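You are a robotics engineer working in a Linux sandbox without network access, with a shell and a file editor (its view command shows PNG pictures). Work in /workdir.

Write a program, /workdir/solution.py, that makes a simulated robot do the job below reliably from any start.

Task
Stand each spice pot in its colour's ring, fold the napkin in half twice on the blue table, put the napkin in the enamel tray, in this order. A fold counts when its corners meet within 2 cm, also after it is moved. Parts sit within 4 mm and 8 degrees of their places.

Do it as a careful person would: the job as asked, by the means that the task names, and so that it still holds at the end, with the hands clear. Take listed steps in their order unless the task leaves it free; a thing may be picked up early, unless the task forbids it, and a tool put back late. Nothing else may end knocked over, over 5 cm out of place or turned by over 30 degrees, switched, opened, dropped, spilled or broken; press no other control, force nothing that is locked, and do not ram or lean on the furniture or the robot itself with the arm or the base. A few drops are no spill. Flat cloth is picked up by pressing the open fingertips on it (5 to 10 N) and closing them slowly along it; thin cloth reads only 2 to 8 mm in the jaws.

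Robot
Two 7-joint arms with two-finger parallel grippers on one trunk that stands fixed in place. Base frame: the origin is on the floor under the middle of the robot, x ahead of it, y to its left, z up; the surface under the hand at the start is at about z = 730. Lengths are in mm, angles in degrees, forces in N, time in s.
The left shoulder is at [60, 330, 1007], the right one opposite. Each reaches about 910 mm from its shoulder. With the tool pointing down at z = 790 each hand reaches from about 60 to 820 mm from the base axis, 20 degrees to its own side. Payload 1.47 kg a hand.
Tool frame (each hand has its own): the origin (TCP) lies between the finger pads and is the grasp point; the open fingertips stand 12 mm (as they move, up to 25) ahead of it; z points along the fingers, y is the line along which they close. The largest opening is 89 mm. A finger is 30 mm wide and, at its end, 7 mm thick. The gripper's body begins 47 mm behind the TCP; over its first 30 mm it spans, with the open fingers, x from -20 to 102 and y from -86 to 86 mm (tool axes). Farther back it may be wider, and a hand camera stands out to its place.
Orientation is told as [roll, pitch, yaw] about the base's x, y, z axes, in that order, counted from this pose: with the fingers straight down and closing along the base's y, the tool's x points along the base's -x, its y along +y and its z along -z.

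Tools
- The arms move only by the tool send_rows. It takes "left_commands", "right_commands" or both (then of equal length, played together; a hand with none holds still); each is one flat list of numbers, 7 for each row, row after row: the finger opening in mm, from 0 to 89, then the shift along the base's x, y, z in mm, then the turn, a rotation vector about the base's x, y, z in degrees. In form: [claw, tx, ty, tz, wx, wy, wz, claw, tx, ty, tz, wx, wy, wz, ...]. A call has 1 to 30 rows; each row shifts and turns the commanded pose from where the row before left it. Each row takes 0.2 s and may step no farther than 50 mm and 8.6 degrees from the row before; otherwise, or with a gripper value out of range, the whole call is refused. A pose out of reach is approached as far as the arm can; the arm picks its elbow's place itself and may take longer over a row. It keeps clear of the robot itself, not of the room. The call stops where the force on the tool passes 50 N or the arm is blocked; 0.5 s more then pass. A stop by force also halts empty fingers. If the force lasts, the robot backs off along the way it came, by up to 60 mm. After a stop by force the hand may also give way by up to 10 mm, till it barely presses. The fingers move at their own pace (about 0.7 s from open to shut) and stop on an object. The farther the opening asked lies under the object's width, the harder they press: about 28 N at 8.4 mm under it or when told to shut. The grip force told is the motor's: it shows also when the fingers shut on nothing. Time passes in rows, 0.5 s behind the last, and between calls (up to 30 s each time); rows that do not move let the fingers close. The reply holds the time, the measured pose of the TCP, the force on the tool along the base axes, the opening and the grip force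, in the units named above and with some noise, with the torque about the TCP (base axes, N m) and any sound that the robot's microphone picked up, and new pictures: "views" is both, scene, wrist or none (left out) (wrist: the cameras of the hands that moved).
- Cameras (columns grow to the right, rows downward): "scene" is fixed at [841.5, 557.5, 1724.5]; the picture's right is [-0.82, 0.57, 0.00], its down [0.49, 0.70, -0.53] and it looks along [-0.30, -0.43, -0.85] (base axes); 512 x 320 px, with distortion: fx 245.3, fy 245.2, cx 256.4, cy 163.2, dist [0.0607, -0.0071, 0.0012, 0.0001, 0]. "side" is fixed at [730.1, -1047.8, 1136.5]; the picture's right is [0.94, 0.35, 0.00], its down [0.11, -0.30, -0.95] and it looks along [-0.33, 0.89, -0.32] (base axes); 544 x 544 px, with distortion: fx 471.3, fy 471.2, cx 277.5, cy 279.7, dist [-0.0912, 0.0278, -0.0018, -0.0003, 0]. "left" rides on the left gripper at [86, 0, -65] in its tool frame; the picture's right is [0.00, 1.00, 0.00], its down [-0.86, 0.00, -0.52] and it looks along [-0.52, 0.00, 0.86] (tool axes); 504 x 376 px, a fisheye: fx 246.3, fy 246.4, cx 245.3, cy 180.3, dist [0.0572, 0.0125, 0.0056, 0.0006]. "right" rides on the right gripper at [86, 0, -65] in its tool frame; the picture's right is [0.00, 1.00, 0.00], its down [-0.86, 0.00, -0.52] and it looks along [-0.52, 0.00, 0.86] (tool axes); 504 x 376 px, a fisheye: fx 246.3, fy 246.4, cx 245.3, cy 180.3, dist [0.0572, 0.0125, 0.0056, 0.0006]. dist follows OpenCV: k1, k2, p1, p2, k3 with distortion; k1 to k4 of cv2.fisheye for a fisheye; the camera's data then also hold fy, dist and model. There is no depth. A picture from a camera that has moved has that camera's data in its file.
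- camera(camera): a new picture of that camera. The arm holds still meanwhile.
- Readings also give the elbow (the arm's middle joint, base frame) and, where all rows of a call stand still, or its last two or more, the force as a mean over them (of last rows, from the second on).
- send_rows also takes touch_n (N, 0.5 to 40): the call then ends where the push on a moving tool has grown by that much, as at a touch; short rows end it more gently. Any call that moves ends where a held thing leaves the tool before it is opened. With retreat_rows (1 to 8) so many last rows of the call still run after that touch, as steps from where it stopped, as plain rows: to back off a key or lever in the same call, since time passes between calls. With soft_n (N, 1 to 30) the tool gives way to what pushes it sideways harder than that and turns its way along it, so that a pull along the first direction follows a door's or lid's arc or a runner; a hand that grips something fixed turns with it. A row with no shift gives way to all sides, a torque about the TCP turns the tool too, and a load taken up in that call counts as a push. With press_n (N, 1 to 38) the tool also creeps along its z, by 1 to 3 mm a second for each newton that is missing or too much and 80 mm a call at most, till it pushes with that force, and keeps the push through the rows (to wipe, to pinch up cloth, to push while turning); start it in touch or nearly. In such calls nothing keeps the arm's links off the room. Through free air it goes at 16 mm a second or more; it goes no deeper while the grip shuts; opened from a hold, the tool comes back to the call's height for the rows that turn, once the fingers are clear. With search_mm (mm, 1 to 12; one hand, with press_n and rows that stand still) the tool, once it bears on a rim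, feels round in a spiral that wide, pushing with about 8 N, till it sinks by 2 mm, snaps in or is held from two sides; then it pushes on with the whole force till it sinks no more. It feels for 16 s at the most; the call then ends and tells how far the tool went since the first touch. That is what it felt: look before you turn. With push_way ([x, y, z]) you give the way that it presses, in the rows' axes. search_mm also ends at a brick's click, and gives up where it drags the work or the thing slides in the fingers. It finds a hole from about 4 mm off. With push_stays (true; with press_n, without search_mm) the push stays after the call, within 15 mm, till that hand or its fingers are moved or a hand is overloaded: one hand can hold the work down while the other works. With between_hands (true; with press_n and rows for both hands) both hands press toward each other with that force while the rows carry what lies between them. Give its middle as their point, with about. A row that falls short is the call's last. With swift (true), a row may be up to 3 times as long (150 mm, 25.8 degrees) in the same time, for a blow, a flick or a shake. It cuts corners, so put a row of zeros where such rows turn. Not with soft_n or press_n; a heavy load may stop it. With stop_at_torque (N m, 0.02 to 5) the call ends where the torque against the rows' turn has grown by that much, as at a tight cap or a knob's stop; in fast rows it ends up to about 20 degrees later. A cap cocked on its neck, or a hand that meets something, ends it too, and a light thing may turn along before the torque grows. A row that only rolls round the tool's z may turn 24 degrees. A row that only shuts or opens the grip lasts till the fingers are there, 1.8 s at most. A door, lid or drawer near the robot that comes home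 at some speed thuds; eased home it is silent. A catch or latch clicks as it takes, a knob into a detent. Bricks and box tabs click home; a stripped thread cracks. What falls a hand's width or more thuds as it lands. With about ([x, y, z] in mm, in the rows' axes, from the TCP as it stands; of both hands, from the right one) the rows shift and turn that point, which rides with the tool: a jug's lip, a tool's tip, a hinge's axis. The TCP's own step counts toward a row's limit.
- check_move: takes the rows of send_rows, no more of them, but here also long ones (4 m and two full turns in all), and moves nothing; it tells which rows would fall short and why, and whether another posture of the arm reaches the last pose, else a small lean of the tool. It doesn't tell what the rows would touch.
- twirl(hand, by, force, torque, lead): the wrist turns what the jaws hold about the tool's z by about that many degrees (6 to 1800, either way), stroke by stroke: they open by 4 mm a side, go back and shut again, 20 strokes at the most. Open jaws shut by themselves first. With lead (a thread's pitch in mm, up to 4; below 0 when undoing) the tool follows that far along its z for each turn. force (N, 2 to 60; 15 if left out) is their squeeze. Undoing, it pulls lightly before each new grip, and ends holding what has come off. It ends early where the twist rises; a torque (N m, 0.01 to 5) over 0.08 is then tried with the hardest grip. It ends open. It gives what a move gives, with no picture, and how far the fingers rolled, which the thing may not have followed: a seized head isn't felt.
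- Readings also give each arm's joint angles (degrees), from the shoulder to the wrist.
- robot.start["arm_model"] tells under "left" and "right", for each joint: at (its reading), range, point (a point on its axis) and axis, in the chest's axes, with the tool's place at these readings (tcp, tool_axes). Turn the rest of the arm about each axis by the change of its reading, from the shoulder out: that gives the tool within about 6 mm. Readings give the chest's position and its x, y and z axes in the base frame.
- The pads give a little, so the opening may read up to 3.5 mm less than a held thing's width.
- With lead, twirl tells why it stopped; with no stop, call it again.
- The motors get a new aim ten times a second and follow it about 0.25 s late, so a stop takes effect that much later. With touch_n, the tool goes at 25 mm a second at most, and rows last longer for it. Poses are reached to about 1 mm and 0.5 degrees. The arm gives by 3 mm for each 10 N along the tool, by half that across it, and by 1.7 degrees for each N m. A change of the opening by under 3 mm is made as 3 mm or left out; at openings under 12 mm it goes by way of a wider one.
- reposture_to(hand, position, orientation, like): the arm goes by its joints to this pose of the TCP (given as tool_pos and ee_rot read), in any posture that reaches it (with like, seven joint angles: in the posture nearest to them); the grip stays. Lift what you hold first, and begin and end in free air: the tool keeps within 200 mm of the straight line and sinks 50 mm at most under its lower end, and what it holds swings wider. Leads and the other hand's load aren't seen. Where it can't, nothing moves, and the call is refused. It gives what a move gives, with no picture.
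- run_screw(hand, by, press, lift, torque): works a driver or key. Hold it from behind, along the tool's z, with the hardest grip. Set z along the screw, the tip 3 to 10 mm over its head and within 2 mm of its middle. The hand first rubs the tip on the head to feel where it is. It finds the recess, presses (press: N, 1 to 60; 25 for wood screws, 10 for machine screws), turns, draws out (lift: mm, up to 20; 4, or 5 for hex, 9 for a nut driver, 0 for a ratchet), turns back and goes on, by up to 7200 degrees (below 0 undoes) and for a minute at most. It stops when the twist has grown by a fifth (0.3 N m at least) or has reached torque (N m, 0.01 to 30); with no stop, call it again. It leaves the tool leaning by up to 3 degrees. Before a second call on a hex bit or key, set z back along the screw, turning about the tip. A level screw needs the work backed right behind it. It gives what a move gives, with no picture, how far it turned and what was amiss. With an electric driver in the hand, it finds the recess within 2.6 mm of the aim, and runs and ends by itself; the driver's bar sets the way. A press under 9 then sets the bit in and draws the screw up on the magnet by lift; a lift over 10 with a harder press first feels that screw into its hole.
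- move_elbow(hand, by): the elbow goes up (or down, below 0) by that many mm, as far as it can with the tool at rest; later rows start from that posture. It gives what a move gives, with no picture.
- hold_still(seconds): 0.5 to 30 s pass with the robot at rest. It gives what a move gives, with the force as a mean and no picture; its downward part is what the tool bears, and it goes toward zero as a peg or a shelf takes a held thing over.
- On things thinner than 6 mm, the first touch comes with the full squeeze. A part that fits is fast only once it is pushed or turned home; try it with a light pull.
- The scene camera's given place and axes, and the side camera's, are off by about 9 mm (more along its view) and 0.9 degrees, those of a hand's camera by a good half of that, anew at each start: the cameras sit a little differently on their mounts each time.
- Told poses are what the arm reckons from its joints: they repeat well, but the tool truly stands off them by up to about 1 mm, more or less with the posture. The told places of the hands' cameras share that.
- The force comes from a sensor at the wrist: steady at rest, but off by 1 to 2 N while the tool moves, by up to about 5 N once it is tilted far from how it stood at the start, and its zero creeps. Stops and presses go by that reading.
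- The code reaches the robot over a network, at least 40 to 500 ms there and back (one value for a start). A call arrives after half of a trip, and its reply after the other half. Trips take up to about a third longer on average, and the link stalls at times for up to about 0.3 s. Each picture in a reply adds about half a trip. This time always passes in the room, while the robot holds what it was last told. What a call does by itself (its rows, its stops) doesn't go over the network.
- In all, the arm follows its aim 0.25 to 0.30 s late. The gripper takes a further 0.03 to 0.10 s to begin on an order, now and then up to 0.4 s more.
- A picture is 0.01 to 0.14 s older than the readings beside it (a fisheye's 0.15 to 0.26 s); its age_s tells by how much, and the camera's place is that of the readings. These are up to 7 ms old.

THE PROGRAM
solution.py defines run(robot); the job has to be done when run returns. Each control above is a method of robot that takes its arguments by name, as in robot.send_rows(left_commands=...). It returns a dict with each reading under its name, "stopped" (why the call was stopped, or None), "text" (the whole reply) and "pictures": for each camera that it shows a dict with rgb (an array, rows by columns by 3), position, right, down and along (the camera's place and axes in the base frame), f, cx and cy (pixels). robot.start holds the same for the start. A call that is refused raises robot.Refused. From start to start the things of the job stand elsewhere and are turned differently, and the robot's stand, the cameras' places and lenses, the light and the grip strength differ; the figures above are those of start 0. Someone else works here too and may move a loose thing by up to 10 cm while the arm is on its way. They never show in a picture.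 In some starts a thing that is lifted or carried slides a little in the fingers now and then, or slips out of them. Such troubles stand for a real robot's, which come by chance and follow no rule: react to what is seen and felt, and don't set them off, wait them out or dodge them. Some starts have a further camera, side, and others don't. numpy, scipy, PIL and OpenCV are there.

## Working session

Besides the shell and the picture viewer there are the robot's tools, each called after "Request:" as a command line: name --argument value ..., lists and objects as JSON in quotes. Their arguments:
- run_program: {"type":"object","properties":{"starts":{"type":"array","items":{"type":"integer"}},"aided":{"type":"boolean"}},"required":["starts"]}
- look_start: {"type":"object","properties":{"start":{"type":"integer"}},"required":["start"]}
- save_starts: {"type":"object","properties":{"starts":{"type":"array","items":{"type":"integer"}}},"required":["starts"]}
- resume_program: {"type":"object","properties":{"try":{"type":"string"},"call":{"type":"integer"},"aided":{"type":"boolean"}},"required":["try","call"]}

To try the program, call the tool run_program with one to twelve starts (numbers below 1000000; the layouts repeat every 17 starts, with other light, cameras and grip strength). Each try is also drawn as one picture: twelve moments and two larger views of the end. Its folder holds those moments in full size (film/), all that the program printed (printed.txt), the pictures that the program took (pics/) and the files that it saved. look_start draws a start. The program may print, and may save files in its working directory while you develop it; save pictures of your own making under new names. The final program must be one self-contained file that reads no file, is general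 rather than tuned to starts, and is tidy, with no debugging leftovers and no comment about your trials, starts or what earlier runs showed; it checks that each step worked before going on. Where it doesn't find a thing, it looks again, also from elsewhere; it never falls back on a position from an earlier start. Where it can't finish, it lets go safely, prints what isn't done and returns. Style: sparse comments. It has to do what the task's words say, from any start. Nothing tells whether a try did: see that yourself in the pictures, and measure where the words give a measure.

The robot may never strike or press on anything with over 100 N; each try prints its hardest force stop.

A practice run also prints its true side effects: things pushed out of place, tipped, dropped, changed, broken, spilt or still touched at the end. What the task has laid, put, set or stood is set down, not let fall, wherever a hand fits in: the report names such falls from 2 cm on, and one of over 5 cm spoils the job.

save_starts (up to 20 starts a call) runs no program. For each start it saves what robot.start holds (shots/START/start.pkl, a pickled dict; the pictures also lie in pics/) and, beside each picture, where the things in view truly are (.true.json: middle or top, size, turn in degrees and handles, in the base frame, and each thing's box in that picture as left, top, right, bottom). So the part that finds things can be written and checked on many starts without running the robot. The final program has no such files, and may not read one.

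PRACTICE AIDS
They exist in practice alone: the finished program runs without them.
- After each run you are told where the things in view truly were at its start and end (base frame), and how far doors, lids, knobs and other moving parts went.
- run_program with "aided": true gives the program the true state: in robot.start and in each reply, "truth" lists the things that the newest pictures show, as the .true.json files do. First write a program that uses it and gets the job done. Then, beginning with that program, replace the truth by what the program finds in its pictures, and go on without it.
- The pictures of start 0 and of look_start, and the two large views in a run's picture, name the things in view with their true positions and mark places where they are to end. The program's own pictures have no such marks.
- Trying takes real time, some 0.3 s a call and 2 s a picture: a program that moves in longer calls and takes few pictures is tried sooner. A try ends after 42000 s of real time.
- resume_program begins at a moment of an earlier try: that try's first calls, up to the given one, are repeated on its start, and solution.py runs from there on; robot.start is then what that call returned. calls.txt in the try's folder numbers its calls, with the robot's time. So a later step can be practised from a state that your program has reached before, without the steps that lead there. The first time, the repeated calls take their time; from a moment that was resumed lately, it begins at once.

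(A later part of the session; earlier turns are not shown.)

Request:
run_program --starts '[200,201,202,203,204,205,206,207,208,209,210,211]' --aided true

```text
start 200: the program ran to its end; ended at 275 s after 190 calls; force stops 0; side effects: none; picture: runs/079_start200/film.png
truly, at the start (base frame, mm): spice stand middle [417.0, -263.0, 743.0], turned -81.0 degrees; salt pot middle [539.0, -377.0, 758.0], turned 176.0 degrees; pepper pot middle [856.0, -465.0, 758.0], turned 2.0 degrees; chilli pot middle [788.0, -598.0, 758.0], turned 139.0 degrees; turmeric pot middle [568.0, -492.0, 758.0], turned 66.0 degrees; coriander pot middle [636.0, -505.0, 758.0], turned 23.0 degrees; cumin pot middle [630.0, -433.0, 758.0], turned 44.0 degrees; ginger pot middle [567.0, -432.0, 758.0], turned -78.0 degrees; cloves pot middle [570.0, -147.0, 758.0], turned -159.0 degrees; napkin middle [519.0, 296.0, 749.0], its own corners [[436.0, 386.0, 735.0], [416.0, 179.0, 735.0], [586.0, 182.0, 735.0], [610.0, 402.0, 735.0]], 39% lying open; blue table top [690.0, -5.0, 730.0], turned -90.0 degrees; linen tray top [521.0, 295.0, 734.0], turned -88.0 degrees; inner sleeve middle [520.0, -715.0, 767.0], turned 0.0 degrees; enamel tray middle [521.0, 295.0, 742.0], turned -88.0 degrees; flame spreader middle [505.0, -810.0, 743.0], turned 0.0 degrees; outer sleeve middle [630.0, -745.0, 764.0], turned 0.0 degrees
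truly, at the end (base frame, mm): spice stand middle [416.0, -263.0, 743.0], turned -81.0 degrees; salt pot middle [424.0, -316.0, 770.0], turned -169.0 degrees; pepper pot middle [463.0, -289.0, 770.0], turned 72.0 degrees; chilli pot middle [467.0, -243.0, 770.0], turned 92.0 degrees; turmeric pot middle [431.0, -210.0, 770.0], turned 66.0 degrees; coriander pot middle [385.0, -217.0, 770.0], turned 76.0 degrees; cumin pot middle [361.0, -259.0, 770.0], turned 141.0 degrees; ginger pot middle [381.0, -304.0, 770.0], turned -64.0 degrees; cloves pot middle [416.0, -263.0, 770.0], turned -168.0 degrees; napkin middle [519.0, 296.0, 749.0], its own corners [[436.0, 386.0, 735.0], [416.0, 179.0, 735.0], [586.0, 182.0, 735.0], [610.0, 402.0, 735.0]], 39% lying open; blue table top [690.0, -5.0, 730.0], turned -90.0 degrees; linen tray top [521.0, 295.0, 734.0], turned -88.0 degrees; enamel tray middle [521.0, 295.0, 742.0], turned -88.0 degrees; folded teal t-shirt middle [828.0, -312.0, 761.0], turned -89.0 degrees; folded teal t-shirt middle [839.0, -319.0, 740.0], turned -91.0 degrees; inner sleeve middle [520.0, -715.0, 767.0], turned 0.0 degrees

start 201: the program ran to its end; ended at 309 s after 197 calls; force stops 0; side effects: none; picture: runs/079_start201/film.png
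truly, at the start (base frame, mm): spice stand middle [465.0, -260.0, 743.0], turned 150.0 degrees; salt pot middle [462.0, -659.0, 758.0], turned -158.0 degrees; pepper pot middle [386.0, -478.0, 758.0], turned -132.0 degrees; chilli pot middle [533.0, -596.0, 758.0], turned -97.0 degrees; turmeric pot middle [460.0, -597.0, 758.0], turned 39.0 degrees; coriander pot middle [786.0, -590.0, 758.0], turned 30.0 degrees; cumin pot middle [587.0, -623.0, 758.0], turned 132.0 degrees; ginger pot middle [628.0, -682.0, 758.0], turned 129.0 degrees; cloves pot middle [640.0, -557.0, 758.0], turned 179.0 degrees; napkin middle [691.0, 187.0, 749.0], its own corners [[624.0, 290.0, 735.0], [571.0, 88.0, 735.0], [738.0, 64.0, 735.0], [799.0, 276.0, 735.0]], 39% lying open; blue table top [690.0, -105.0, 730.0], turned -90.0 degrees; linen tray top [693.0, 186.0, 734.0], turned -98.0 degrees; inner sleeve middle [520.0, -815.0, 767.0], turned 0.0 degrees; folded teal t-shirt middle [828.0, -412.0, 761.0], turned -89.0 degrees; folded teal t-shirt middle [839.0, -419.0, 740.0], turned -91.0 degrees
truly, at the end (base frame, mm): spice stand middle [465.0, -260.0, 743.0], turned 150.0 degrees; salt pot middle [418.0, -235.0, 770.0], turned -42.0 degrees; pepper pot middle [414.0, -280.0, 770.0], turned -177.0 degrees; chilli pot middle [449.0, -311.0, 770.0], turned -84.0 degrees; turmeric pot middle [451.0, -445.0, 745.0], turned -2.0 degrees; coriander pot middle [816.0, -568.0, 745.0], turned -51.0 degrees; cumin pot middle [502.0, -221.0, 770.0], turned 119.0 degrees; ginger pot middle [458.0, -207.0, 770.0], turned 169.0 degrees; cloves pot middle [465.0, -261.0, 770.0], turned -148.0 degrees; napkin middle [691.0, 187.0, 749.0], its own corners [[624.0, 290.0, 735.0],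 [571.0, 88.0, 735.0], [738.0, 64.0, 735.0], [799.0, 276.0, 735.0]], 39% lying open; blue table top [690.0, -105.0, 730.0], turned -90.0 degrees; linen tray top [693.0, 186.0, 734.0], turned -98.0 degrees; yellow t-shirt middle [780.0, -97.0, 763.0], its own corners (two of the hem, then the upper outer ends) [[727.0, -176.0, 732.0], [707.0, -1.0, 735.0], [775.0, -30.0, 731.0], [783.0, -119.0, 731.0]], the middle of its top edge [797.0, -33.0, 732.0], 18% lying open; folded teal t-shirt middle [828.0, -412.0, 761.0], turned -89.0 degrees; folded teal t-shirt middle [839.0, -419.0, 740.0], turned -91.0 degrees; door lever middle [9.0, 682.0, 1021.0], turned to -0.0 degrees (shut 0.0, open 40.0)
truly, parts that move: door lever turns from 0 (shut) to 40 (open) degrees: -0 at the start, -0 to -0 on the way, -0 at the end

start 202: the program ran to its end; ended at 295 s after 197 calls; force stops 0; side effects: none; picture: runs/079_start202/film.png
truly, at the start (base frame, mm): spice stand middle [650.0, -391.0, 743.0], turned -77.0 degrees; salt pot middle [413.0, -524.0, 758.0], turned 95.0 degrees; pepper pot middle [519.0, -329.0, 758.0], turned -123.0 degrees; chilli pot middle [714.0, -636.0, 758.0], turned 126.0 degrees; turmeric pot middle [543.0, -541.0, 758.0], turned 133.0 degrees; coriander pot middle [630.0, -660.0, 758.0], turned -19.0 degrees; cumin pot middle [616.0, -544.0, 758.0], turned 2.0 degrees; ginger pot middle [800.0, -594.0, 758.0], turned -154.0 degrees; cloves pot middle [716.0, -559.0, 758.0], turned 58.0 degrees; napkin middle [636.0, 306.0, 749.0], its own corners [[569.0, 408.0, 735.0], [516.0, 207.0, 735.0], [684.0, 183.0, 735.0], [744.0, 395.0, 735.0]], 39% lying open; blue table top [740.0, -55.0, 730.0], turned -90.0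 degrees; linen tray top [638.0, 304.0, 734.0], turned -98.0 degrees; enamel tray middle [638.0, 304.0, 742.0], turned -98.0 degrees; yellow t-shirt middle [830.0, -47.0, 763.0], its own corners (two of the hem, then the upper outer ends) [[777.0, -126.0, 732.0], [757.0, 49.0, 735.0], [825.0, 20.0, 731.0], [833.0, -69.0, 731.0]], the middle of its top edge [847.0, 17.0, 732.0], 18% lying open
truly, at the end (base frame, mm): spice stand middle [650.0, -391.0, 743.0], turned -77.0 degrees; salt pot middle [663.0, -444.0, 770.0], turned 136.0 degrees; pepper pot middle [699.0, -414.0, 770.0], turned -60.0 degrees; chilli pot middle [699.0, -368.0, 770.0], turned 87.0 degrees; turmeric pot middle [662.0, -339.0, 770.0], turned 144.0 degrees; coriander pot middle [617.0, -349.0, 770.0], turned 48.0 degrees; cumin pot middle [595.0, -392.0, 770.0], turned -66.0 degrees; ginger pot middle [618.0, -434.0, 770.0], turned -173.0 degrees; cloves pot middle [650.0, -391.0, 770.0], turned 71.0 degrees; napkin middle [636.0, 306.0, 749.0], its own corners [[569.0, 408.0, 735.0], [516.0, 207.0, 735.0], [684.0, 183.0, 735.0], [744.0, 395.0, 735.0]], 39% lying open; blue table top [740.0, -55.0, 730.0], turned -90.0 degrees; linen tray top [638.0, 304.0, 734.0], turned -98.0 degrees; folded teal t-shirt middle [878.0, -362.0, 761.0], turned -89.0 degrees; folded teal t-shirt middle [889.0, -369.0, 740.0], turned -91.0 degrees; inner sleeve middle [570.0, -765.0, 767.0], turned 0.0 degrees; outer sleeve middle [680.0, -795.0, 764.0], turned 0.0 degrees
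truly, parts that move: door lever turns from 0 (shut) to 40 (open) degrees: -0 at the start, -0 to -0 on the way, -0 at the end

start 203: the program ran to its end; ended at 269 s after 177 calls; force stops 0; side effects: none; picture: runs/079_start203/film.png
truly, at the start (base frame, mm): spice stand middle [515.0, -252.0, 743.0], turned -7.0 degrees; salt pot middle [471.0, -522.0, 758.0], turned 3.0 degrees; pepper pot middle [625.0, -544.0, 758.0], turned 117.0 degrees; chilli pot middle [393.0, -359.0, 758.0], turned -164.0 degrees; turmeric pot middle [545.0, -506.0, 758.0], turned -131.0 degrees; coriander pot middle [652.0, -609.0, 758.0], turned 18.0 degrees; cumin pot middle [405.0, -569.0, 758.0], turned -68.0 degrees; ginger pot middle [550.0, -565.0, 758.0], turned 7.0 degrees; cloves pot middle [822.0, -533.0, 758.0], turned 72.0 degrees; napkin middle [525.0, 279.0, 749.0], its own corners [[441.0, 368.0, 735.0], [423.0, 161.0, 735.0], [593.0, 166.0, 735.0], [615.0, 386.0, 735.0]], 39% lying open; blue table top [640.0, -55.0, 730.0], turned -90.0 degrees; linen tray top [527.0, 278.0, 734.0], turned -88.0 degrees; enamel tray middle [527.0, 278.0, 742.0], turned -88.0 degrees; yellow t-shirt middle [730.0, -47.0, 763.0], its own corners (two of the hem, then the upper outer ends) [[677.0, -126.0, 732.0], [657.0, 49.0, 735.0], [725.0, 20.0, 731.0], [733.0, -69.0, 731.0]], the middle of its top edge [747.0, 17.0, 732.0], 18% lying open; folded teal t-shirt middle [778.0, -362.0, 761.0], turned -89.0 degrees
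truly, at the end (base frame, mm): spice stand middle [515.0, -252.0, 743.0], turned -7.0 degrees; salt pot middle [569.0, -258.0, 770.0], turned 110.0 degrees; pepper pot middle [554.0, -214.0, 770.0], turned 92.0 degrees; chilli pot middle [510.0, -198.0, 770.0], turned -154.0 degrees; turmeric pot middle [469.0, -222.0, 770.0], turned -6.0 degrees; coriander pot middle [464.0, -269.0, 770.0], turned -27.0 degrees; cumin pot middle [496.0, -302.0, 770.0], turned -53.0 degrees; ginger pot middle [698.0, -543.0, 745.0], turned -82.0 degrees; cloves pot middle [514.0, -252.0, 770.0], turned 90.0 degrees; napkin middle [525.0, 279.0, 749.0], its own corners [[441.0, 368.0, 735.0], [423.0, 161.0, 735.0], [593.0, 166.0, 735.0], [615.0, 386.0, 735.0]], 39% lying open; blue table top [640.0, -55.0, 730.0], turned -90.0 degrees; linen tray top [527.0, 278.0, 734.0], turned -88.0 degrees; folded teal t-shirt middle [778.0, -362.0, 761.0], turned -89.0 degrees; folded teal t-shirt middle [789.0, -369.0, 740.0], turned -91.0 degrees; yellow t-shirt middle [730.0, -47.0, 763.0], its own corners (two of the hem, then the upper outer ends) [[677.0, -126.0, 732.0], [657.0, 49.0, 735.0], [725.0, 20.0, 731.0], [733.0, -69.0, 731.0]], the middle of its top edge [747.0, 17.0, 732.0], 18% lying open; enamel tray middle [527.0, 278.0, 742.0], turned -88.0 degrees

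start 204: the program ran to its end; ended at 333 s after 224 calls; force stops 0; side effects: none; picture: runs/079_start204/film.png
truly, at the start (base frame, mm): spice stand middle [447.0, -171.0, 743.0], turned -123.0 degrees; salt pot middle [770.0, -473.0, 758.0], turned 158.0 degrees; pepper pot middle [609.0, -325.0, 758.0], turned -73.0 degrees; chilli pot middle [518.0, -535.0, 758.0], turned -17.0 degrees; turmeric pot middle [613.0, -380.0, 758.0], turned -84.0 degrees; coriander pot middle [519.0, -387.0, 758.0], turned -47.0 degrees; cumin pot middle [634.0, -497.0, 758.0], turned -143.0 degrees; ginger pot middle [623.0, -446.0, 758.0], turned 89.0 degrees; cloves pot middle [365.0, -483.0, 758.0], turned 134.0 degrees; napkin middle [670.0, 318.0, 749.0], its own corners [[560.0, 372.0, 735.0], [618.0, 172.0, 735.0], [775.0, 237.0, 735.0], [717.0, 450.0, 735.0]], 39% lying open; blue table top [640.0, -5.0, 730.0], turned -90.0 degrees; linen tray top [673.0, 318.0, 734.0], turned -67.0 degrees; inner sleeve middle [470.0, -715.0, 767.0], turned 0.0 degrees; yellow t-shirt middle [730.0, 3.0, 763.0], its own corners (two of the hem, then the upper outer ends) [[677.0, -76.0, 732.0], [657.0, 99.0, 735.0], [725.0, 70.0, 731.0], [733.0, -19.0, 731.0]], the middle of its top edge [747.0, 67.0, 732.0], 18% lying open; flame spreader middle [455.0, -810.0, 743.0], turned 0.0 degrees; enamel tray middle [673.0, 318.0, 742.0], turned -67.0 degrees
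truly, at the end (base frame, mm): spice stand middle [445.0, -172.0, 743.0], turned -124.0 degrees; salt pot middle [415.0, -216.0, 770.0], turned 135.0 degrees; pepper pot middle [461.0, -223.0, 770.0], turned 9.0 degrees; chilli pot middle [496.0, -192.0, 770.0], turned 76.0 degrees; turmeric pot middle [492.0, -145.0, 770.0], turned -81.0 degrees; coriander pot middle [454.0, -119.0, 770.0], turned -49.0 degrees; cumin pot middle [408.0, -133.0, 770.0], turned -39.0 degrees; ginger pot middle [391.0, -176.0, 770.0], turned -136.0 degrees; cloves pot middle [445.0, -172.0, 770.0], turned 172.0 degrees; napkin middle [670.0, 318.0, 749.0], its own corners [[560.0, 372.0, 735.0], [618.0, 172.0, 735.0], [775.0, 237.0, 735.0], [717.0, 450.0, 735.0]], 39% lying open; blue table top [640.0, -5.0, 730.0], turned -90.0 degrees; folded teal t-shirt middle [778.0, -312.0, 761.0], turned -89.0 degrees; yellow t-shirt middle [730.0, 3.0, 763.0], its own corners (two of the hem, then the upper outer ends) [[677.0, -76.0, 732.0], [657.0, 99.0, 735.0], [725.0, 70.0, 731.0], [733.0, -19.0, 731.0]], the middle of its top edge [747.0, 67.0, 732.0], 18% lying open; folded teal t-shirt middle [789.0, -319.0, 740.0], turned -91.0 degrees; enamel tray middle [673.0, 318.0, 742.0], turned -67.0 degrees

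start 205: the program ran to its end; ended at 319 s after 220 calls; force stops 0; side effects: none; picture: runs/079_start205/film.png
truly, at the start (base frame, mm): spice stand middle [430.0, -190.0, 743.0], turned -162.0 degrees; salt pot middle [369.0, -513.0, 758.0], turned 169.0 degrees; pepper pot middle [512.0, -602.0, 758.0], turned 67.0 degrees; chilli pot middle [677.0, -535.0, 758.0], turned 113.0 degrees; turmeric pot middle [590.0, -491.0, 758.0], turned 59.0 degrees; coriander pot middle [648.0, -642.0, 758.0], turned 180.0 degrees; cumin pot middle [545.0, -371.0, 758.0], turned -108.0 degrees; ginger pot middle [601.0, -375.0, 758.0], turned 157.0 degrees; cloves pot middle [387.0, -441.0, 758.0], turned -31.0 degrees; napkin middle [481.0, 248.0, 749.0], its own corners [[373.0, 306.0, 735.0], [423.0, 103.0, 735.0], [582.0, 163.0, 735.0], [532.0, 378.0, 735.0]], 39% lying open; blue table top [640.0, -55.0, 730.0], turned -90.0 degrees; linen tray top [484.0, 248.0, 734.0], turned -69.0 degrees; enamel tray middle [484.0, 248.0, 742.0], turned -69.0 degrees; folded teal t-shirt middle [778.0, -362.0, 761.0], turned -89.0 degrees; yellow t-shirt middle [730.0, -47.0, 763.0], its own corners (two of the hem, then the upper outer ends) [[677.0, -126.0, 732.0], [657.0, 49.0, 735.0], [725.0, 20.0, 731.0], [733.0, -69.0, 731.0]], the middle of its top edge [747.0, 17.0, 732.0], 18% lying open; folded teal t-shirt middle [789.0, -369.0, 740.0], turned -91.0 degrees
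truly, at the end (base frame, mm): spice stand middle [430.0, -188.0, 743.0], turned -162.0 degrees; salt pot middle [378.0, -205.0, 770.0], turned -53.0 degrees; pepper pot middle [411.0, -237.0, 770.0], turned 78.0 degrees; chilli pot middle [457.0, -234.0, 770.0], turned 163.0 degrees; turmeric pot middle [482.0, -195.0, 770.0], turned 159.0 degrees; coriander pot middle [469.0, -149.0, 770.0], turned 161.0 degrees; cumin pot middle [425.0, -133.0, 770.0], turned -98.0 degrees; ginger pot middle [385.0, -158.0, 770.0], turned -142.0 degrees; cloves pot middle [429.0, -188.0, 770.0], turned 8.0 degrees; napkin middle [481.0, 248.0, 749.0], its own corners [[373.0, 306.0, 735.0], [423.0, 103.0, 735.0], [582.0, 163.0, 735.0], [532.0, 378.0, 735.0]], 39% lying open; blue table top [640.0, -55.0, 730.0], turned -90.0 degrees; linen tray top [484.0, 248.0, 734.0], turned -69.0 degrees; enamel tray middle [484.0, 248.0, 742.0], turned -69.0 degrees; yellow t-shirt middle [730.0, -47.0, 763.0], its own corners (two of the hem, then the upper outer ends) [[677.0, -126.0, 732.0], [657.0, 49.0, 735.0], [725.0, 20.0, 731.0], [733.0, -69.0, 731.0]], the middle of its top edge [747.0, 17.0, 732.0], 18% lying open; folded teal t-shirt middle [778.0, -362.0, 761.0], turned -89.0 degrees; folded teal t-shirt middle [789.0, -369.0, 740.0], turned -91.0 degrees

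start 206: the program ran to its end; ended at 310 s after 194 calls; force stops 0; side effects: none; picture: runs/079_start206/film.png
truly, at the start (base frame, mm): spice stand middle [514.0, -298.0, 743.0], turned 176.0 degrees; salt pot middle [367.0, -503.0, 758.0], turned -76.0 degrees; pepper pot middle [532.0, -655.0, 758.0], turned 164.0 degrees; chilli pot middle [541.0, -731.0, 758.0], turned -15.0 degrees; turmeric pot middle [614.0, -700.0, 758.0], turned -127.0 degrees; coriander pot middle [454.0, -649.0, 758.0], turned 37.0 degrees; cumin pot middle [535.0, -518.0, 758.0], turned -99.0 degrees; ginger pot middle [603.0, -558.0, 758.0], turned 146.0 degrees; cloves pot middle [541.0, -454.0, 758.0], turned 142.0 degrees; napkin middle [522.0, 131.0, 749.0], its own corners [[462.0, 237.0, 735.0], [395.0, 40.0, 735.0], [561.0, 4.0, 735.0], [635.0, 212.0, 735.0]], 39% lying open; blue table top [640.0, -155.0, 730.0], turned -90.0 degrees; linen tray top [524.0, 129.0, 734.0], turned -102.0 degrees; enamel tray middle [524.0, 129.0, 742.0], turned -102.0 degrees; yellow t-shirt middle [730.0, -147.0, 763.0], its own corners (two of the hem, then the upper outer ends) [[677.0, -226.0, 732.0], [657.0, -51.0, 735.0], [725.0, -80.0, 731.0], [733.0, -169.0, 731.0]], the middle of its top edge [747.0, -83.0, 732.0], 18% lying open
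truly, at the end (base frame, mm): spice stand middle [514.0, -298.0, 743.0], turned 176.0 degrees; salt pot middle [460.0, -294.0, 770.0], turned 39.0 degrees; pepper pot middle [477.0, -338.0, 770.0], turned 155.0 degrees; chilli pot middle [522.0, -352.0, 770.0], turned 33.0 degrees; turmeric pot middle [562.0, -325.0, 770.0], turned -33.0 degrees; coriander pot middle [564.0, -279.0, 770.0], turned 7.0 degrees; cumin pot middle [530.0, -247.0, 770.0], turned -95.0 degrees; ginger pot middle [483.0, -254.0, 770.0], turned -156.0 degrees; cloves pot middle [515.0, -299.0, 770.0], turned -146.0 degrees; napkin middle [522.0, 131.0, 749.0], its own corners [[462.0, 237.0, 735.0], [395.0, 40.0, 735.0], [561.0, 4.0, 735.0], [635.0, 212.0, 735.0]], 39% lying open; blue table top [640.0, -155.0, 730.0], turned -90.0 degrees; linen tray top [524.0, 129.0, 734.0], turned -102.0 degrees; yellow t-shirt middle [730.0, -147.0, 763.0], its own corners (two of the hem, then the upper outer ends) [[677.0, -226.0, 732.0], [657.0, -51.0, 735.0], [725.0, -80.0, 731.0], [733.0, -169.0, 731.0]], the middle of its top edge [747.0, -83.0, 732.0], 18% lying open; folded teal t-shirt middle [778.0, -462.0, 761.0], turned -89.0 degrees; folded teal t-shirt middle [789.0, -469.0, 740.0], turned -91.0 degrees; enamel tray middle [524.0, 129.0, 742.0], turned -102.0 degrees

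start 207: the program ran to its end; ended at 283 s after 178 calls; force stops 0; side effects: none; picture: runs/079_start207/film.png
truly, at the start (base frame, mm): spice stand middle [390.0, -183.0, 743.0], turned 6.0 degrees; salt pot middle [488.0, -391.0, 758.0], turned -141.0 degrees; pepper pot middle [768.0, -523.0, 758.0], turned 43.0 degrees; chilli pot middle [565.0, -371.0, 758.0], turned 77.0 degrees; turmeric pot middle [519.0, -450.0, 758.0], turned -23.0 degrees; coriander pot middle [756.0, -445.0, 758.0], turned 155.0 degrees; cumin pot middle [599.0, -298.0, 758.0], turned 87.0 degrees; ginger pot middle [693.0, -508.0, 758.0], turned -118.0 degrees; cloves pot middle [334.0, -470.0, 758.0], turned 138.0 degrees; napkin middle [630.0, 366.0, 749.0], its own corners [[510.0, 392.0, 735.0], [613.0, 211.0, 735.0], [750.0, 311.0, 735.0], [644.0, 505.0, 735.0]], 40% lying open; blue table top [640.0, 45.0, 730.0], turned -90.0 degrees; linen tray top [632.0, 366.0, 734.0], turned -53.0 degrees; enamel tray middle [632.0, 366.0, 742.0], turned -53.0 degrees; yellow t-shirt middle [730.0, 53.0, 763.0], its own corners (two of the hem, then the upper outer ends) [[677.0, -26.0, 732.0], [657.0, 149.0, 735.0], [725.0, 120.0, 731.0], [733.0, 31.0, 731.0]], the middle of its top edge [747.0, 117.0, 732.0], 18% lying open; inner sleeve middle [470.0, -665.0, 767.0], turned 0.0 degrees; flame spreader middle [455.0, -760.0, 743.0], turned 0.0 degrees
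truly, at the end (base frame, mm): spice stand middle [390.0, -183.0, 743.0], turned 6.0 degrees; salt pot middle [444.0, -176.0, 770.0], turned -37.0 degrees; pepper pot middle [558.0, -64.0, 745.0], turned -17.0 degrees; chilli pot middle [372.0, -131.0, 770.0], turned 100.0 degrees; turmeric pot middle [339.0, -164.0, 770.0], turned 61.0 degrees; coriander pot middle [343.0, -211.0, 770.0], turned 110.0 degrees; cumin pot middle [383.0, -236.0, 770.0], turned 76.0 degrees; ginger pot middle [428.0, -220.0, 770.0], turned -55.0 degrees; cloves pot middle [390.0, -182.0, 770.0], turned -170.0 degrees; napkin middle [630.0, 366.0, 749.0], its own corners [[510.0, 392.0, 735.0], [613.0, 211.0, 735.0], [750.0, 311.0, 735.0], [644.0, 505.0, 735.0]], 40% lying open; blue table top [640.0, 45.0, 730.0], turned -90.0 degrees; linen tray top [632.0, 366.0, 734.0], turned -53.0 degrees; folded teal t-shirt middle [778.0, -262.0, 761.0], turned -89.0 degrees; enamel tray middle [632.0, 366.0, 742.0], turned -53.0 degrees; folded teal t-shirt middle [789.0, -269.0, 740.0], turned -91.0 degrees; yellow t-shirt middle [730.0, 53.0, 763.0], its own corners (two of the hem, then the upper outer ends) [[677.0, -26.0, 732.0], [657.0, 149.0, 735.0], [725.0, 120.0, 731.0], [733.0, 31.0, 731.0]], the middle of its top edge [747.0, 117.0, 732.0], 18% lying open

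start 208: the program ran to its end; ended at 253 s after 181 calls; force stops 0; side effects: none; picture: runs/079_start208/film.png
truly, at the start (base frame, mm): spice stand middle [520.0, -180.0, 743.0], turned -102.0 degrees; salt pot middle [390.0, -400.0, 758.0], turned -60.0 degrees; pepper pot middle [666.0, -608.0, 758.0], turned 136.0 degrees; chilli pot middle [706.0, -662.0, 758.0], turned -178.0 degrees; turmeric pot middle [277.0, -411.0, 758.0], turned 178.0 degrees; coriander pot middle [477.0, -438.0, 758.0], turned -130.0 degrees; cumin pot middle [597.0, -519.0, 758.0], turned 158.0 degrees; ginger pot middle [571.0, -632.0, 758.0], turned -41.0 degrees; cloves pot middle [288.0, -592.0, 758.0], turned 51.0 degrees; napkin middle [491.0, 373.0, 749.0], its own corners [[404.0, 459.0, 735.0], [394.0, 251.0, 735.0], [563.0, 262.0, 735.0], [578.0, 482.0, 735.0]], 39% lying open; blue table top [640.0, -55.0, 730.0], turned -90.0 degrees; linen tray top [493.0, 372.0, 734.0], turned -86.0 degrees; inner sleeve middle [470.0, -765.0, 767.0], turned 0.0 degrees; flame spreader middle [455.0, -860.0, 743.0], turned 0.0 degrees; outer sleeve middle [580.0, -795.0, 764.0], turned 0.0 degrees; filler cap middle [480.0, -940.0, 740.0], turned 0.0 degrees
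truly, at the end (base frame, mm): spice stand middle [520.0, -180.0, 743.0], turned -102.0 degrees; salt pot middle [509.0, -232.0, 770.0], turned -60.0 degrees; pepper pot middle [554.0, -223.0, 770.0], turned -160.0 degrees; chilli pot middle [574.0, -179.0, 770.0], turned -15.0 degrees; turmeric pot middle [553.0, -139.0, 770.0], turned 160.0 degrees; coriander pot middle [507.0, -128.0, 770.0], turned -103.0 degrees; cumin pot middle [470.0, -157.0, 770.0], turned -117.0 degrees; ginger pot middle [470.0, -204.0, 770.0], turned -73.0 degrees; cloves pot middle [519.0, -181.0, 770.0], turned 118.0 degrees; napkin middle [491.0, 373.0, 749.0], its own corners [[404.0, 459.0, 735.0], [394.0, 251.0, 735.0], [563.0, 262.0, 735.0], [578.0, 482.0, 735.0]], 39% lying open; blue table top [640.0, -55.0, 730.0], turned -90.0 degrees; linen tray top [493.0, 372.0, 734.0], turned -86.0 degrees; yellow t-shirt middle [730.0, -47.0, 763.0], its own corners (two of the hem, then the upper outer ends) [[677.0, -126.0, 732.0], [657.0, 49.0, 735.0], [725.0, 20.0, 731.0], [733.0, -69.0, 731.0]], the middle of its top edge [747.0, 17.0, 732.0], 18% lying open; folded teal t-shirt middle [778.0, -362.0, 761.0], turned -89.0 degrees; enamel tray middle [493.0, 372.0, 742.0], turned -86.0 degrees; folded teal t-shirt middle [789.0, -369.0, 740.0], turned -91.0 degrees

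start 209: the program ran to its end; ended at 249 s after 190 calls; force stops 0; side effects: none; picture: runs/079_start209/film.png
truly, at the start (base frame, mm): spice stand middle [548.0, -306.0, 743.0], turned -89.0 degrees; salt pot middle [447.0, -472.0, 758.0], turned 93.0 degrees; pepper pot middle [526.0, -462.0, 758.0], turned -37.0 degrees; chilli pot middle [431.0, -278.0, 758.0], turned -115.0 degrees; turmeric pot middle [618.0, -467.0, 758.0], turned 65.0 degrees; coriander pot middle [743.0, -465.0, 758.0], turned -32.0 degrees; cumin pot middle [463.0, -546.0, 758.0], turned -77.0 degrees; ginger pot middle [567.0, -519.0, 758.0], turned -179.0 degrees; cloves pot middle [350.0, -302.0, 758.0], turned 116.0 degrees; napkin middle [679.0, 411.0, 749.0], its own corners [[565.0, 458.0, 735.0], [634.0, 261.0, 735.0], [787.0, 335.0, 735.0], [718.0, 545.0, 735.0]], 39% lying open; blue table top [640.0, 45.0, 730.0], turned -90.0 degrees; linen tray top [681.0, 411.0, 734.0], turned -64.0 degrees; yellow t-shirt middle [730.0, 53.0, 763.0], its own corners (two of the hem, then the upper outer ends) [[677.0, -26.0, 732.0], [657.0, 149.0, 735.0], [725.0, 120.0, 731.0], [733.0, 31.0, 731.0]], the middle of its top edge [747.0, 117.0, 732.0], 18% lying open
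truly, at the end (base frame, mm): spice stand middle [547.0, -306.0, 743.0], turned -89.0 degrees; salt pot middle [548.0, -359.0, 770.0], turned 115.0 degrees; pepper pot middle [590.0, -339.0, 770.0], turned 30.0 degrees; chilli pot middle [600.0, -293.0, 770.0], turned 160.0 degrees; turmeric pot middle [570.0, -256.0, 770.0], turned 53.0 degrees; coriander pot middle [522.0, -259.0, 770.0], turned 5.0 degrees; cumin pot middle [495.0, -296.0, 770.0], turned 30.0 degrees; ginger pot middle [506.0, -339.0, 770.0], turned 151.0 degrees; cloves pot middle [547.0, -307.0, 770.0], turned 112.0 degrees; napkin middle [679.0, 411.0, 749.0], its own corners [[565.0, 458.0, 735.0], [634.0, 261.0, 735.0], [787.0, 335.0, 735.0], [718.0, 545.0, 735.0]], 39% lying open; blue table top [640.0, 45.0, 730.0], turned -90.0 degrees; linen tray top [681.0, 411.0, 734.0], turned -64.0 degrees; folded teal t-shirt middle [778.0, -262.0, 761.0], turned -89.0 degrees; folded teal t-shirt middle [789.0, -269.0, 740.0], turned -91.0 degrees; inner sleeve middle [470.0, -665.0, 767.0], turned 0.0 degrees; outer sleeve middle [580.0, -695.0, 764.0], turned 0.0 degrees

start 210: the program ran to its end; ended at 264 s after 199 calls; force stops 0; side effects: none; picture: runs/079_start210/film.png
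truly, at the start (base frame, mm): spice stand middle [494.0, -321.0, 743.0], turned 5.0 degrees; salt pot middle [272.0, -456.0, 758.0], turned -80.0 degrees; pepper pot middle [495.0, -532.0, 758.0], turned 64.0 degrees; chilli pot middle [408.0, -513.0, 758.0], turned 58.0 degrees; turmeric pot middle [505.0, -459.0, 758.0], turned 19.0 degrees; coriander pot middle [735.0, -555.0, 758.0], turned 35.0 degrees; cumin pot middle [642.0, -549.0, 758.0], turned -63.0 degrees; ginger pot middle [464.0, -597.0, 758.0], turned 33.0 degrees; cloves pot middle [565.0, -655.0, 758.0], turned 108.0 degrees; napkin middle [565.0, 315.0, 749.0], its own corners [[544.0, 436.0, 735.0], [416.0, 271.0, 735.0], [561.0, 183.0, 735.0], [699.0, 355.0, 735.0]], 39% lying open; blue table top [640.0, -55.0, 730.0], turned -90.0 degrees; linen tray top [566.0, 313.0, 734.0], turned -121.0 degrees; enamel tray middle [566.0, 313.0, 742.0], turned -121.0 degrees; inner sleeve middle [470.0, -765.0, 767.0], turned 0.0 degrees; yellow t-shirt middle [730.0, -47.0, 763.0], its own corners (two of the hem, then the upper outer ends) [[677.0, -126.0, 732.0], [657.0, 49.0, 735.0], [725.0, 20.0, 731.0], [733.0, -69.0, 731.0]], the middle of its top edge [747.0, 17.0, 732.0], 18% lying open; flame spreader middle [455.0, -860.0, 743.0], turned 0.0 degrees
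truly, at the end (base frame, mm): spice stand middle [494.0, -321.0, 743.0], turned 5.0 degrees; salt pot middle [549.0, -317.0, 770.0], turned -134.0 degrees; pepper pot middle [524.0, -277.0, 770.0], turned 55.0 degrees; chilli pot middle [477.0, -271.0, 770.0], turned 103.0 degrees; turmeric pot middle [442.0, -302.0, 770.0], turned 104.0 degrees; coriander pot middle [447.0, -350.0, 770.0], turned -6.0 degrees; cumin pot middle [486.0, -375.0, 770.0], turned -51.0 degrees; ginger pot middle [531.0, -360.0, 770.0], turned 110.0 degrees; cloves pot middle [493.0, -321.0, 770.0], turned 142.0 degrees; napkin middle [565.0, 315.0, 749.0], its own corners [[544.0, 436.0, 735.0], [416.0, 271.0, 735.0], [561.0, 183.0, 735.0], [699.0, 355.0, 735.0]], 39% lying open; blue table top [640.0, -55.0, 730.0], turned -90.0 degrees; folded teal t-shirt middle [778.0, -362.0, 761.0], turned -89.0 degrees; folded teal t-shirt middle [789.0, -369.0, 740.0], turned -91.0 degrees; enamel tray middle [566.0, 313.0, 742.0], turned -121.0 degrees; yellow t-shirt middle [730.0, -47.0, 763.0], its own corners (two of the hem, then the upper outer ends) [[677.0, -126.0, 732.0], [657.0, 49.0, 735.0], [725.0, 20.0, 731.0], [733.0, -69.0, 731.0]], the middle of its top edge [747.0, 17.0, 732.0], 18% lying open; inner sleeve middle [470.0, -765.0, 767.0], turned 0.0 degrees

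start 211: the program ran to its end; ended at 304 s after 194 calls; force stops 0; side effects: none; picture: runs/079_start211/film.png
truly, at the start (base frame, mm): spice stand middle [459.0, -118.0, 743.0], turned -97.0 degrees; salt pot middle [438.0, -324.0, 758.0], turned 22.0 degrees; pepper pot middle [553.0, -307.0, 758.0], turned 10.0 degrees; chilli pot middle [723.0, -448.0, 758.0], turned 121.0 degrees; turmeric pot middle [671.0, -358.0, 758.0], turned -178.0 degrees; coriander pot middle [652.0, -162.0, 758.0], turned 10.0 degrees; cumin pot middle [539.0, -538.0, 758.0], turned -17.0 degrees; ginger pot middle [630.0, -477.0, 758.0], turned -89.0 degrees; cloves pot middle [334.0, -482.0, 758.0], turned 154.0 degrees; napkin middle [679.0, 401.0, 749.0], its own corners [[594.0, 489.0, 735.0], [580.0, 281.0, 735.0], [749.0, 288.0, 735.0], [768.0, 509.0, 735.0]], 39% lying open; blue table top [690.0, 45.0, 730.0], turned -90.0 degrees; linen tray top [682.0, 400.0, 734.0], turned -87.0 degrees
truly, at the end (base frame, mm): spice stand middle [459.0, -119.0, 743.0], turned -97.0 degrees; salt pot middle [452.0, -173.0, 770.0], turned 14.0 degrees; pepper pot middle [497.0, -158.0, 770.0], turned 81.0 degrees; chilli pot middle [513.0, -113.0, 770.0], turned -133.0 degrees; turmeric pot middle [488.0, -73.0, 770.0], turned 153.0 degrees; coriander pot middle [442.0, -69.0, 770.0], turned 12.0 degrees; cumin pot middle [409.0, -102.0, 770.0], turned 77.0 degrees; ginger pot middle [414.0, -148.0, 770.0], turned -132.0 degrees; cloves pot middle [459.0, -119.0, 770.0], turned -148.0 degrees; napkin middle [679.0, 401.0, 749.0], its own corners [[594.0, 489.0, 735.0], [580.0, 281.0, 735.0], [749.0, 288.0, 735.0], [768.0, 509.0, 735.0]], 39%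 lying open; blue table top [690.0, 45.0, 730.0], turned -90.0 degrees; linen tray top [682.0, 400.0, 734.0], turned -87.0 degrees; yellow t-shirt middle [780.0, 53.0, 763.0], its own corners (two of the hem, then the upper outer ends) [[727.0, -26.0, 732.0], [707.0, 149.0, 735.0], [775.0, 120.0, 731.0], [783.0, 31.0, 731.0]], the middle of its top edge [797.0, 117.0, 732.0], 18% lying open; folded teal t-shirt middle [828.0, -262.0, 761.0], turned -89.0 degrees; folded teal t-shirt middle [839.0, -269.0, 740.0], turned -91.0 degrees; enamel tray middle [682.0, 400.0, 742.0], turned -87.0 degrees
```

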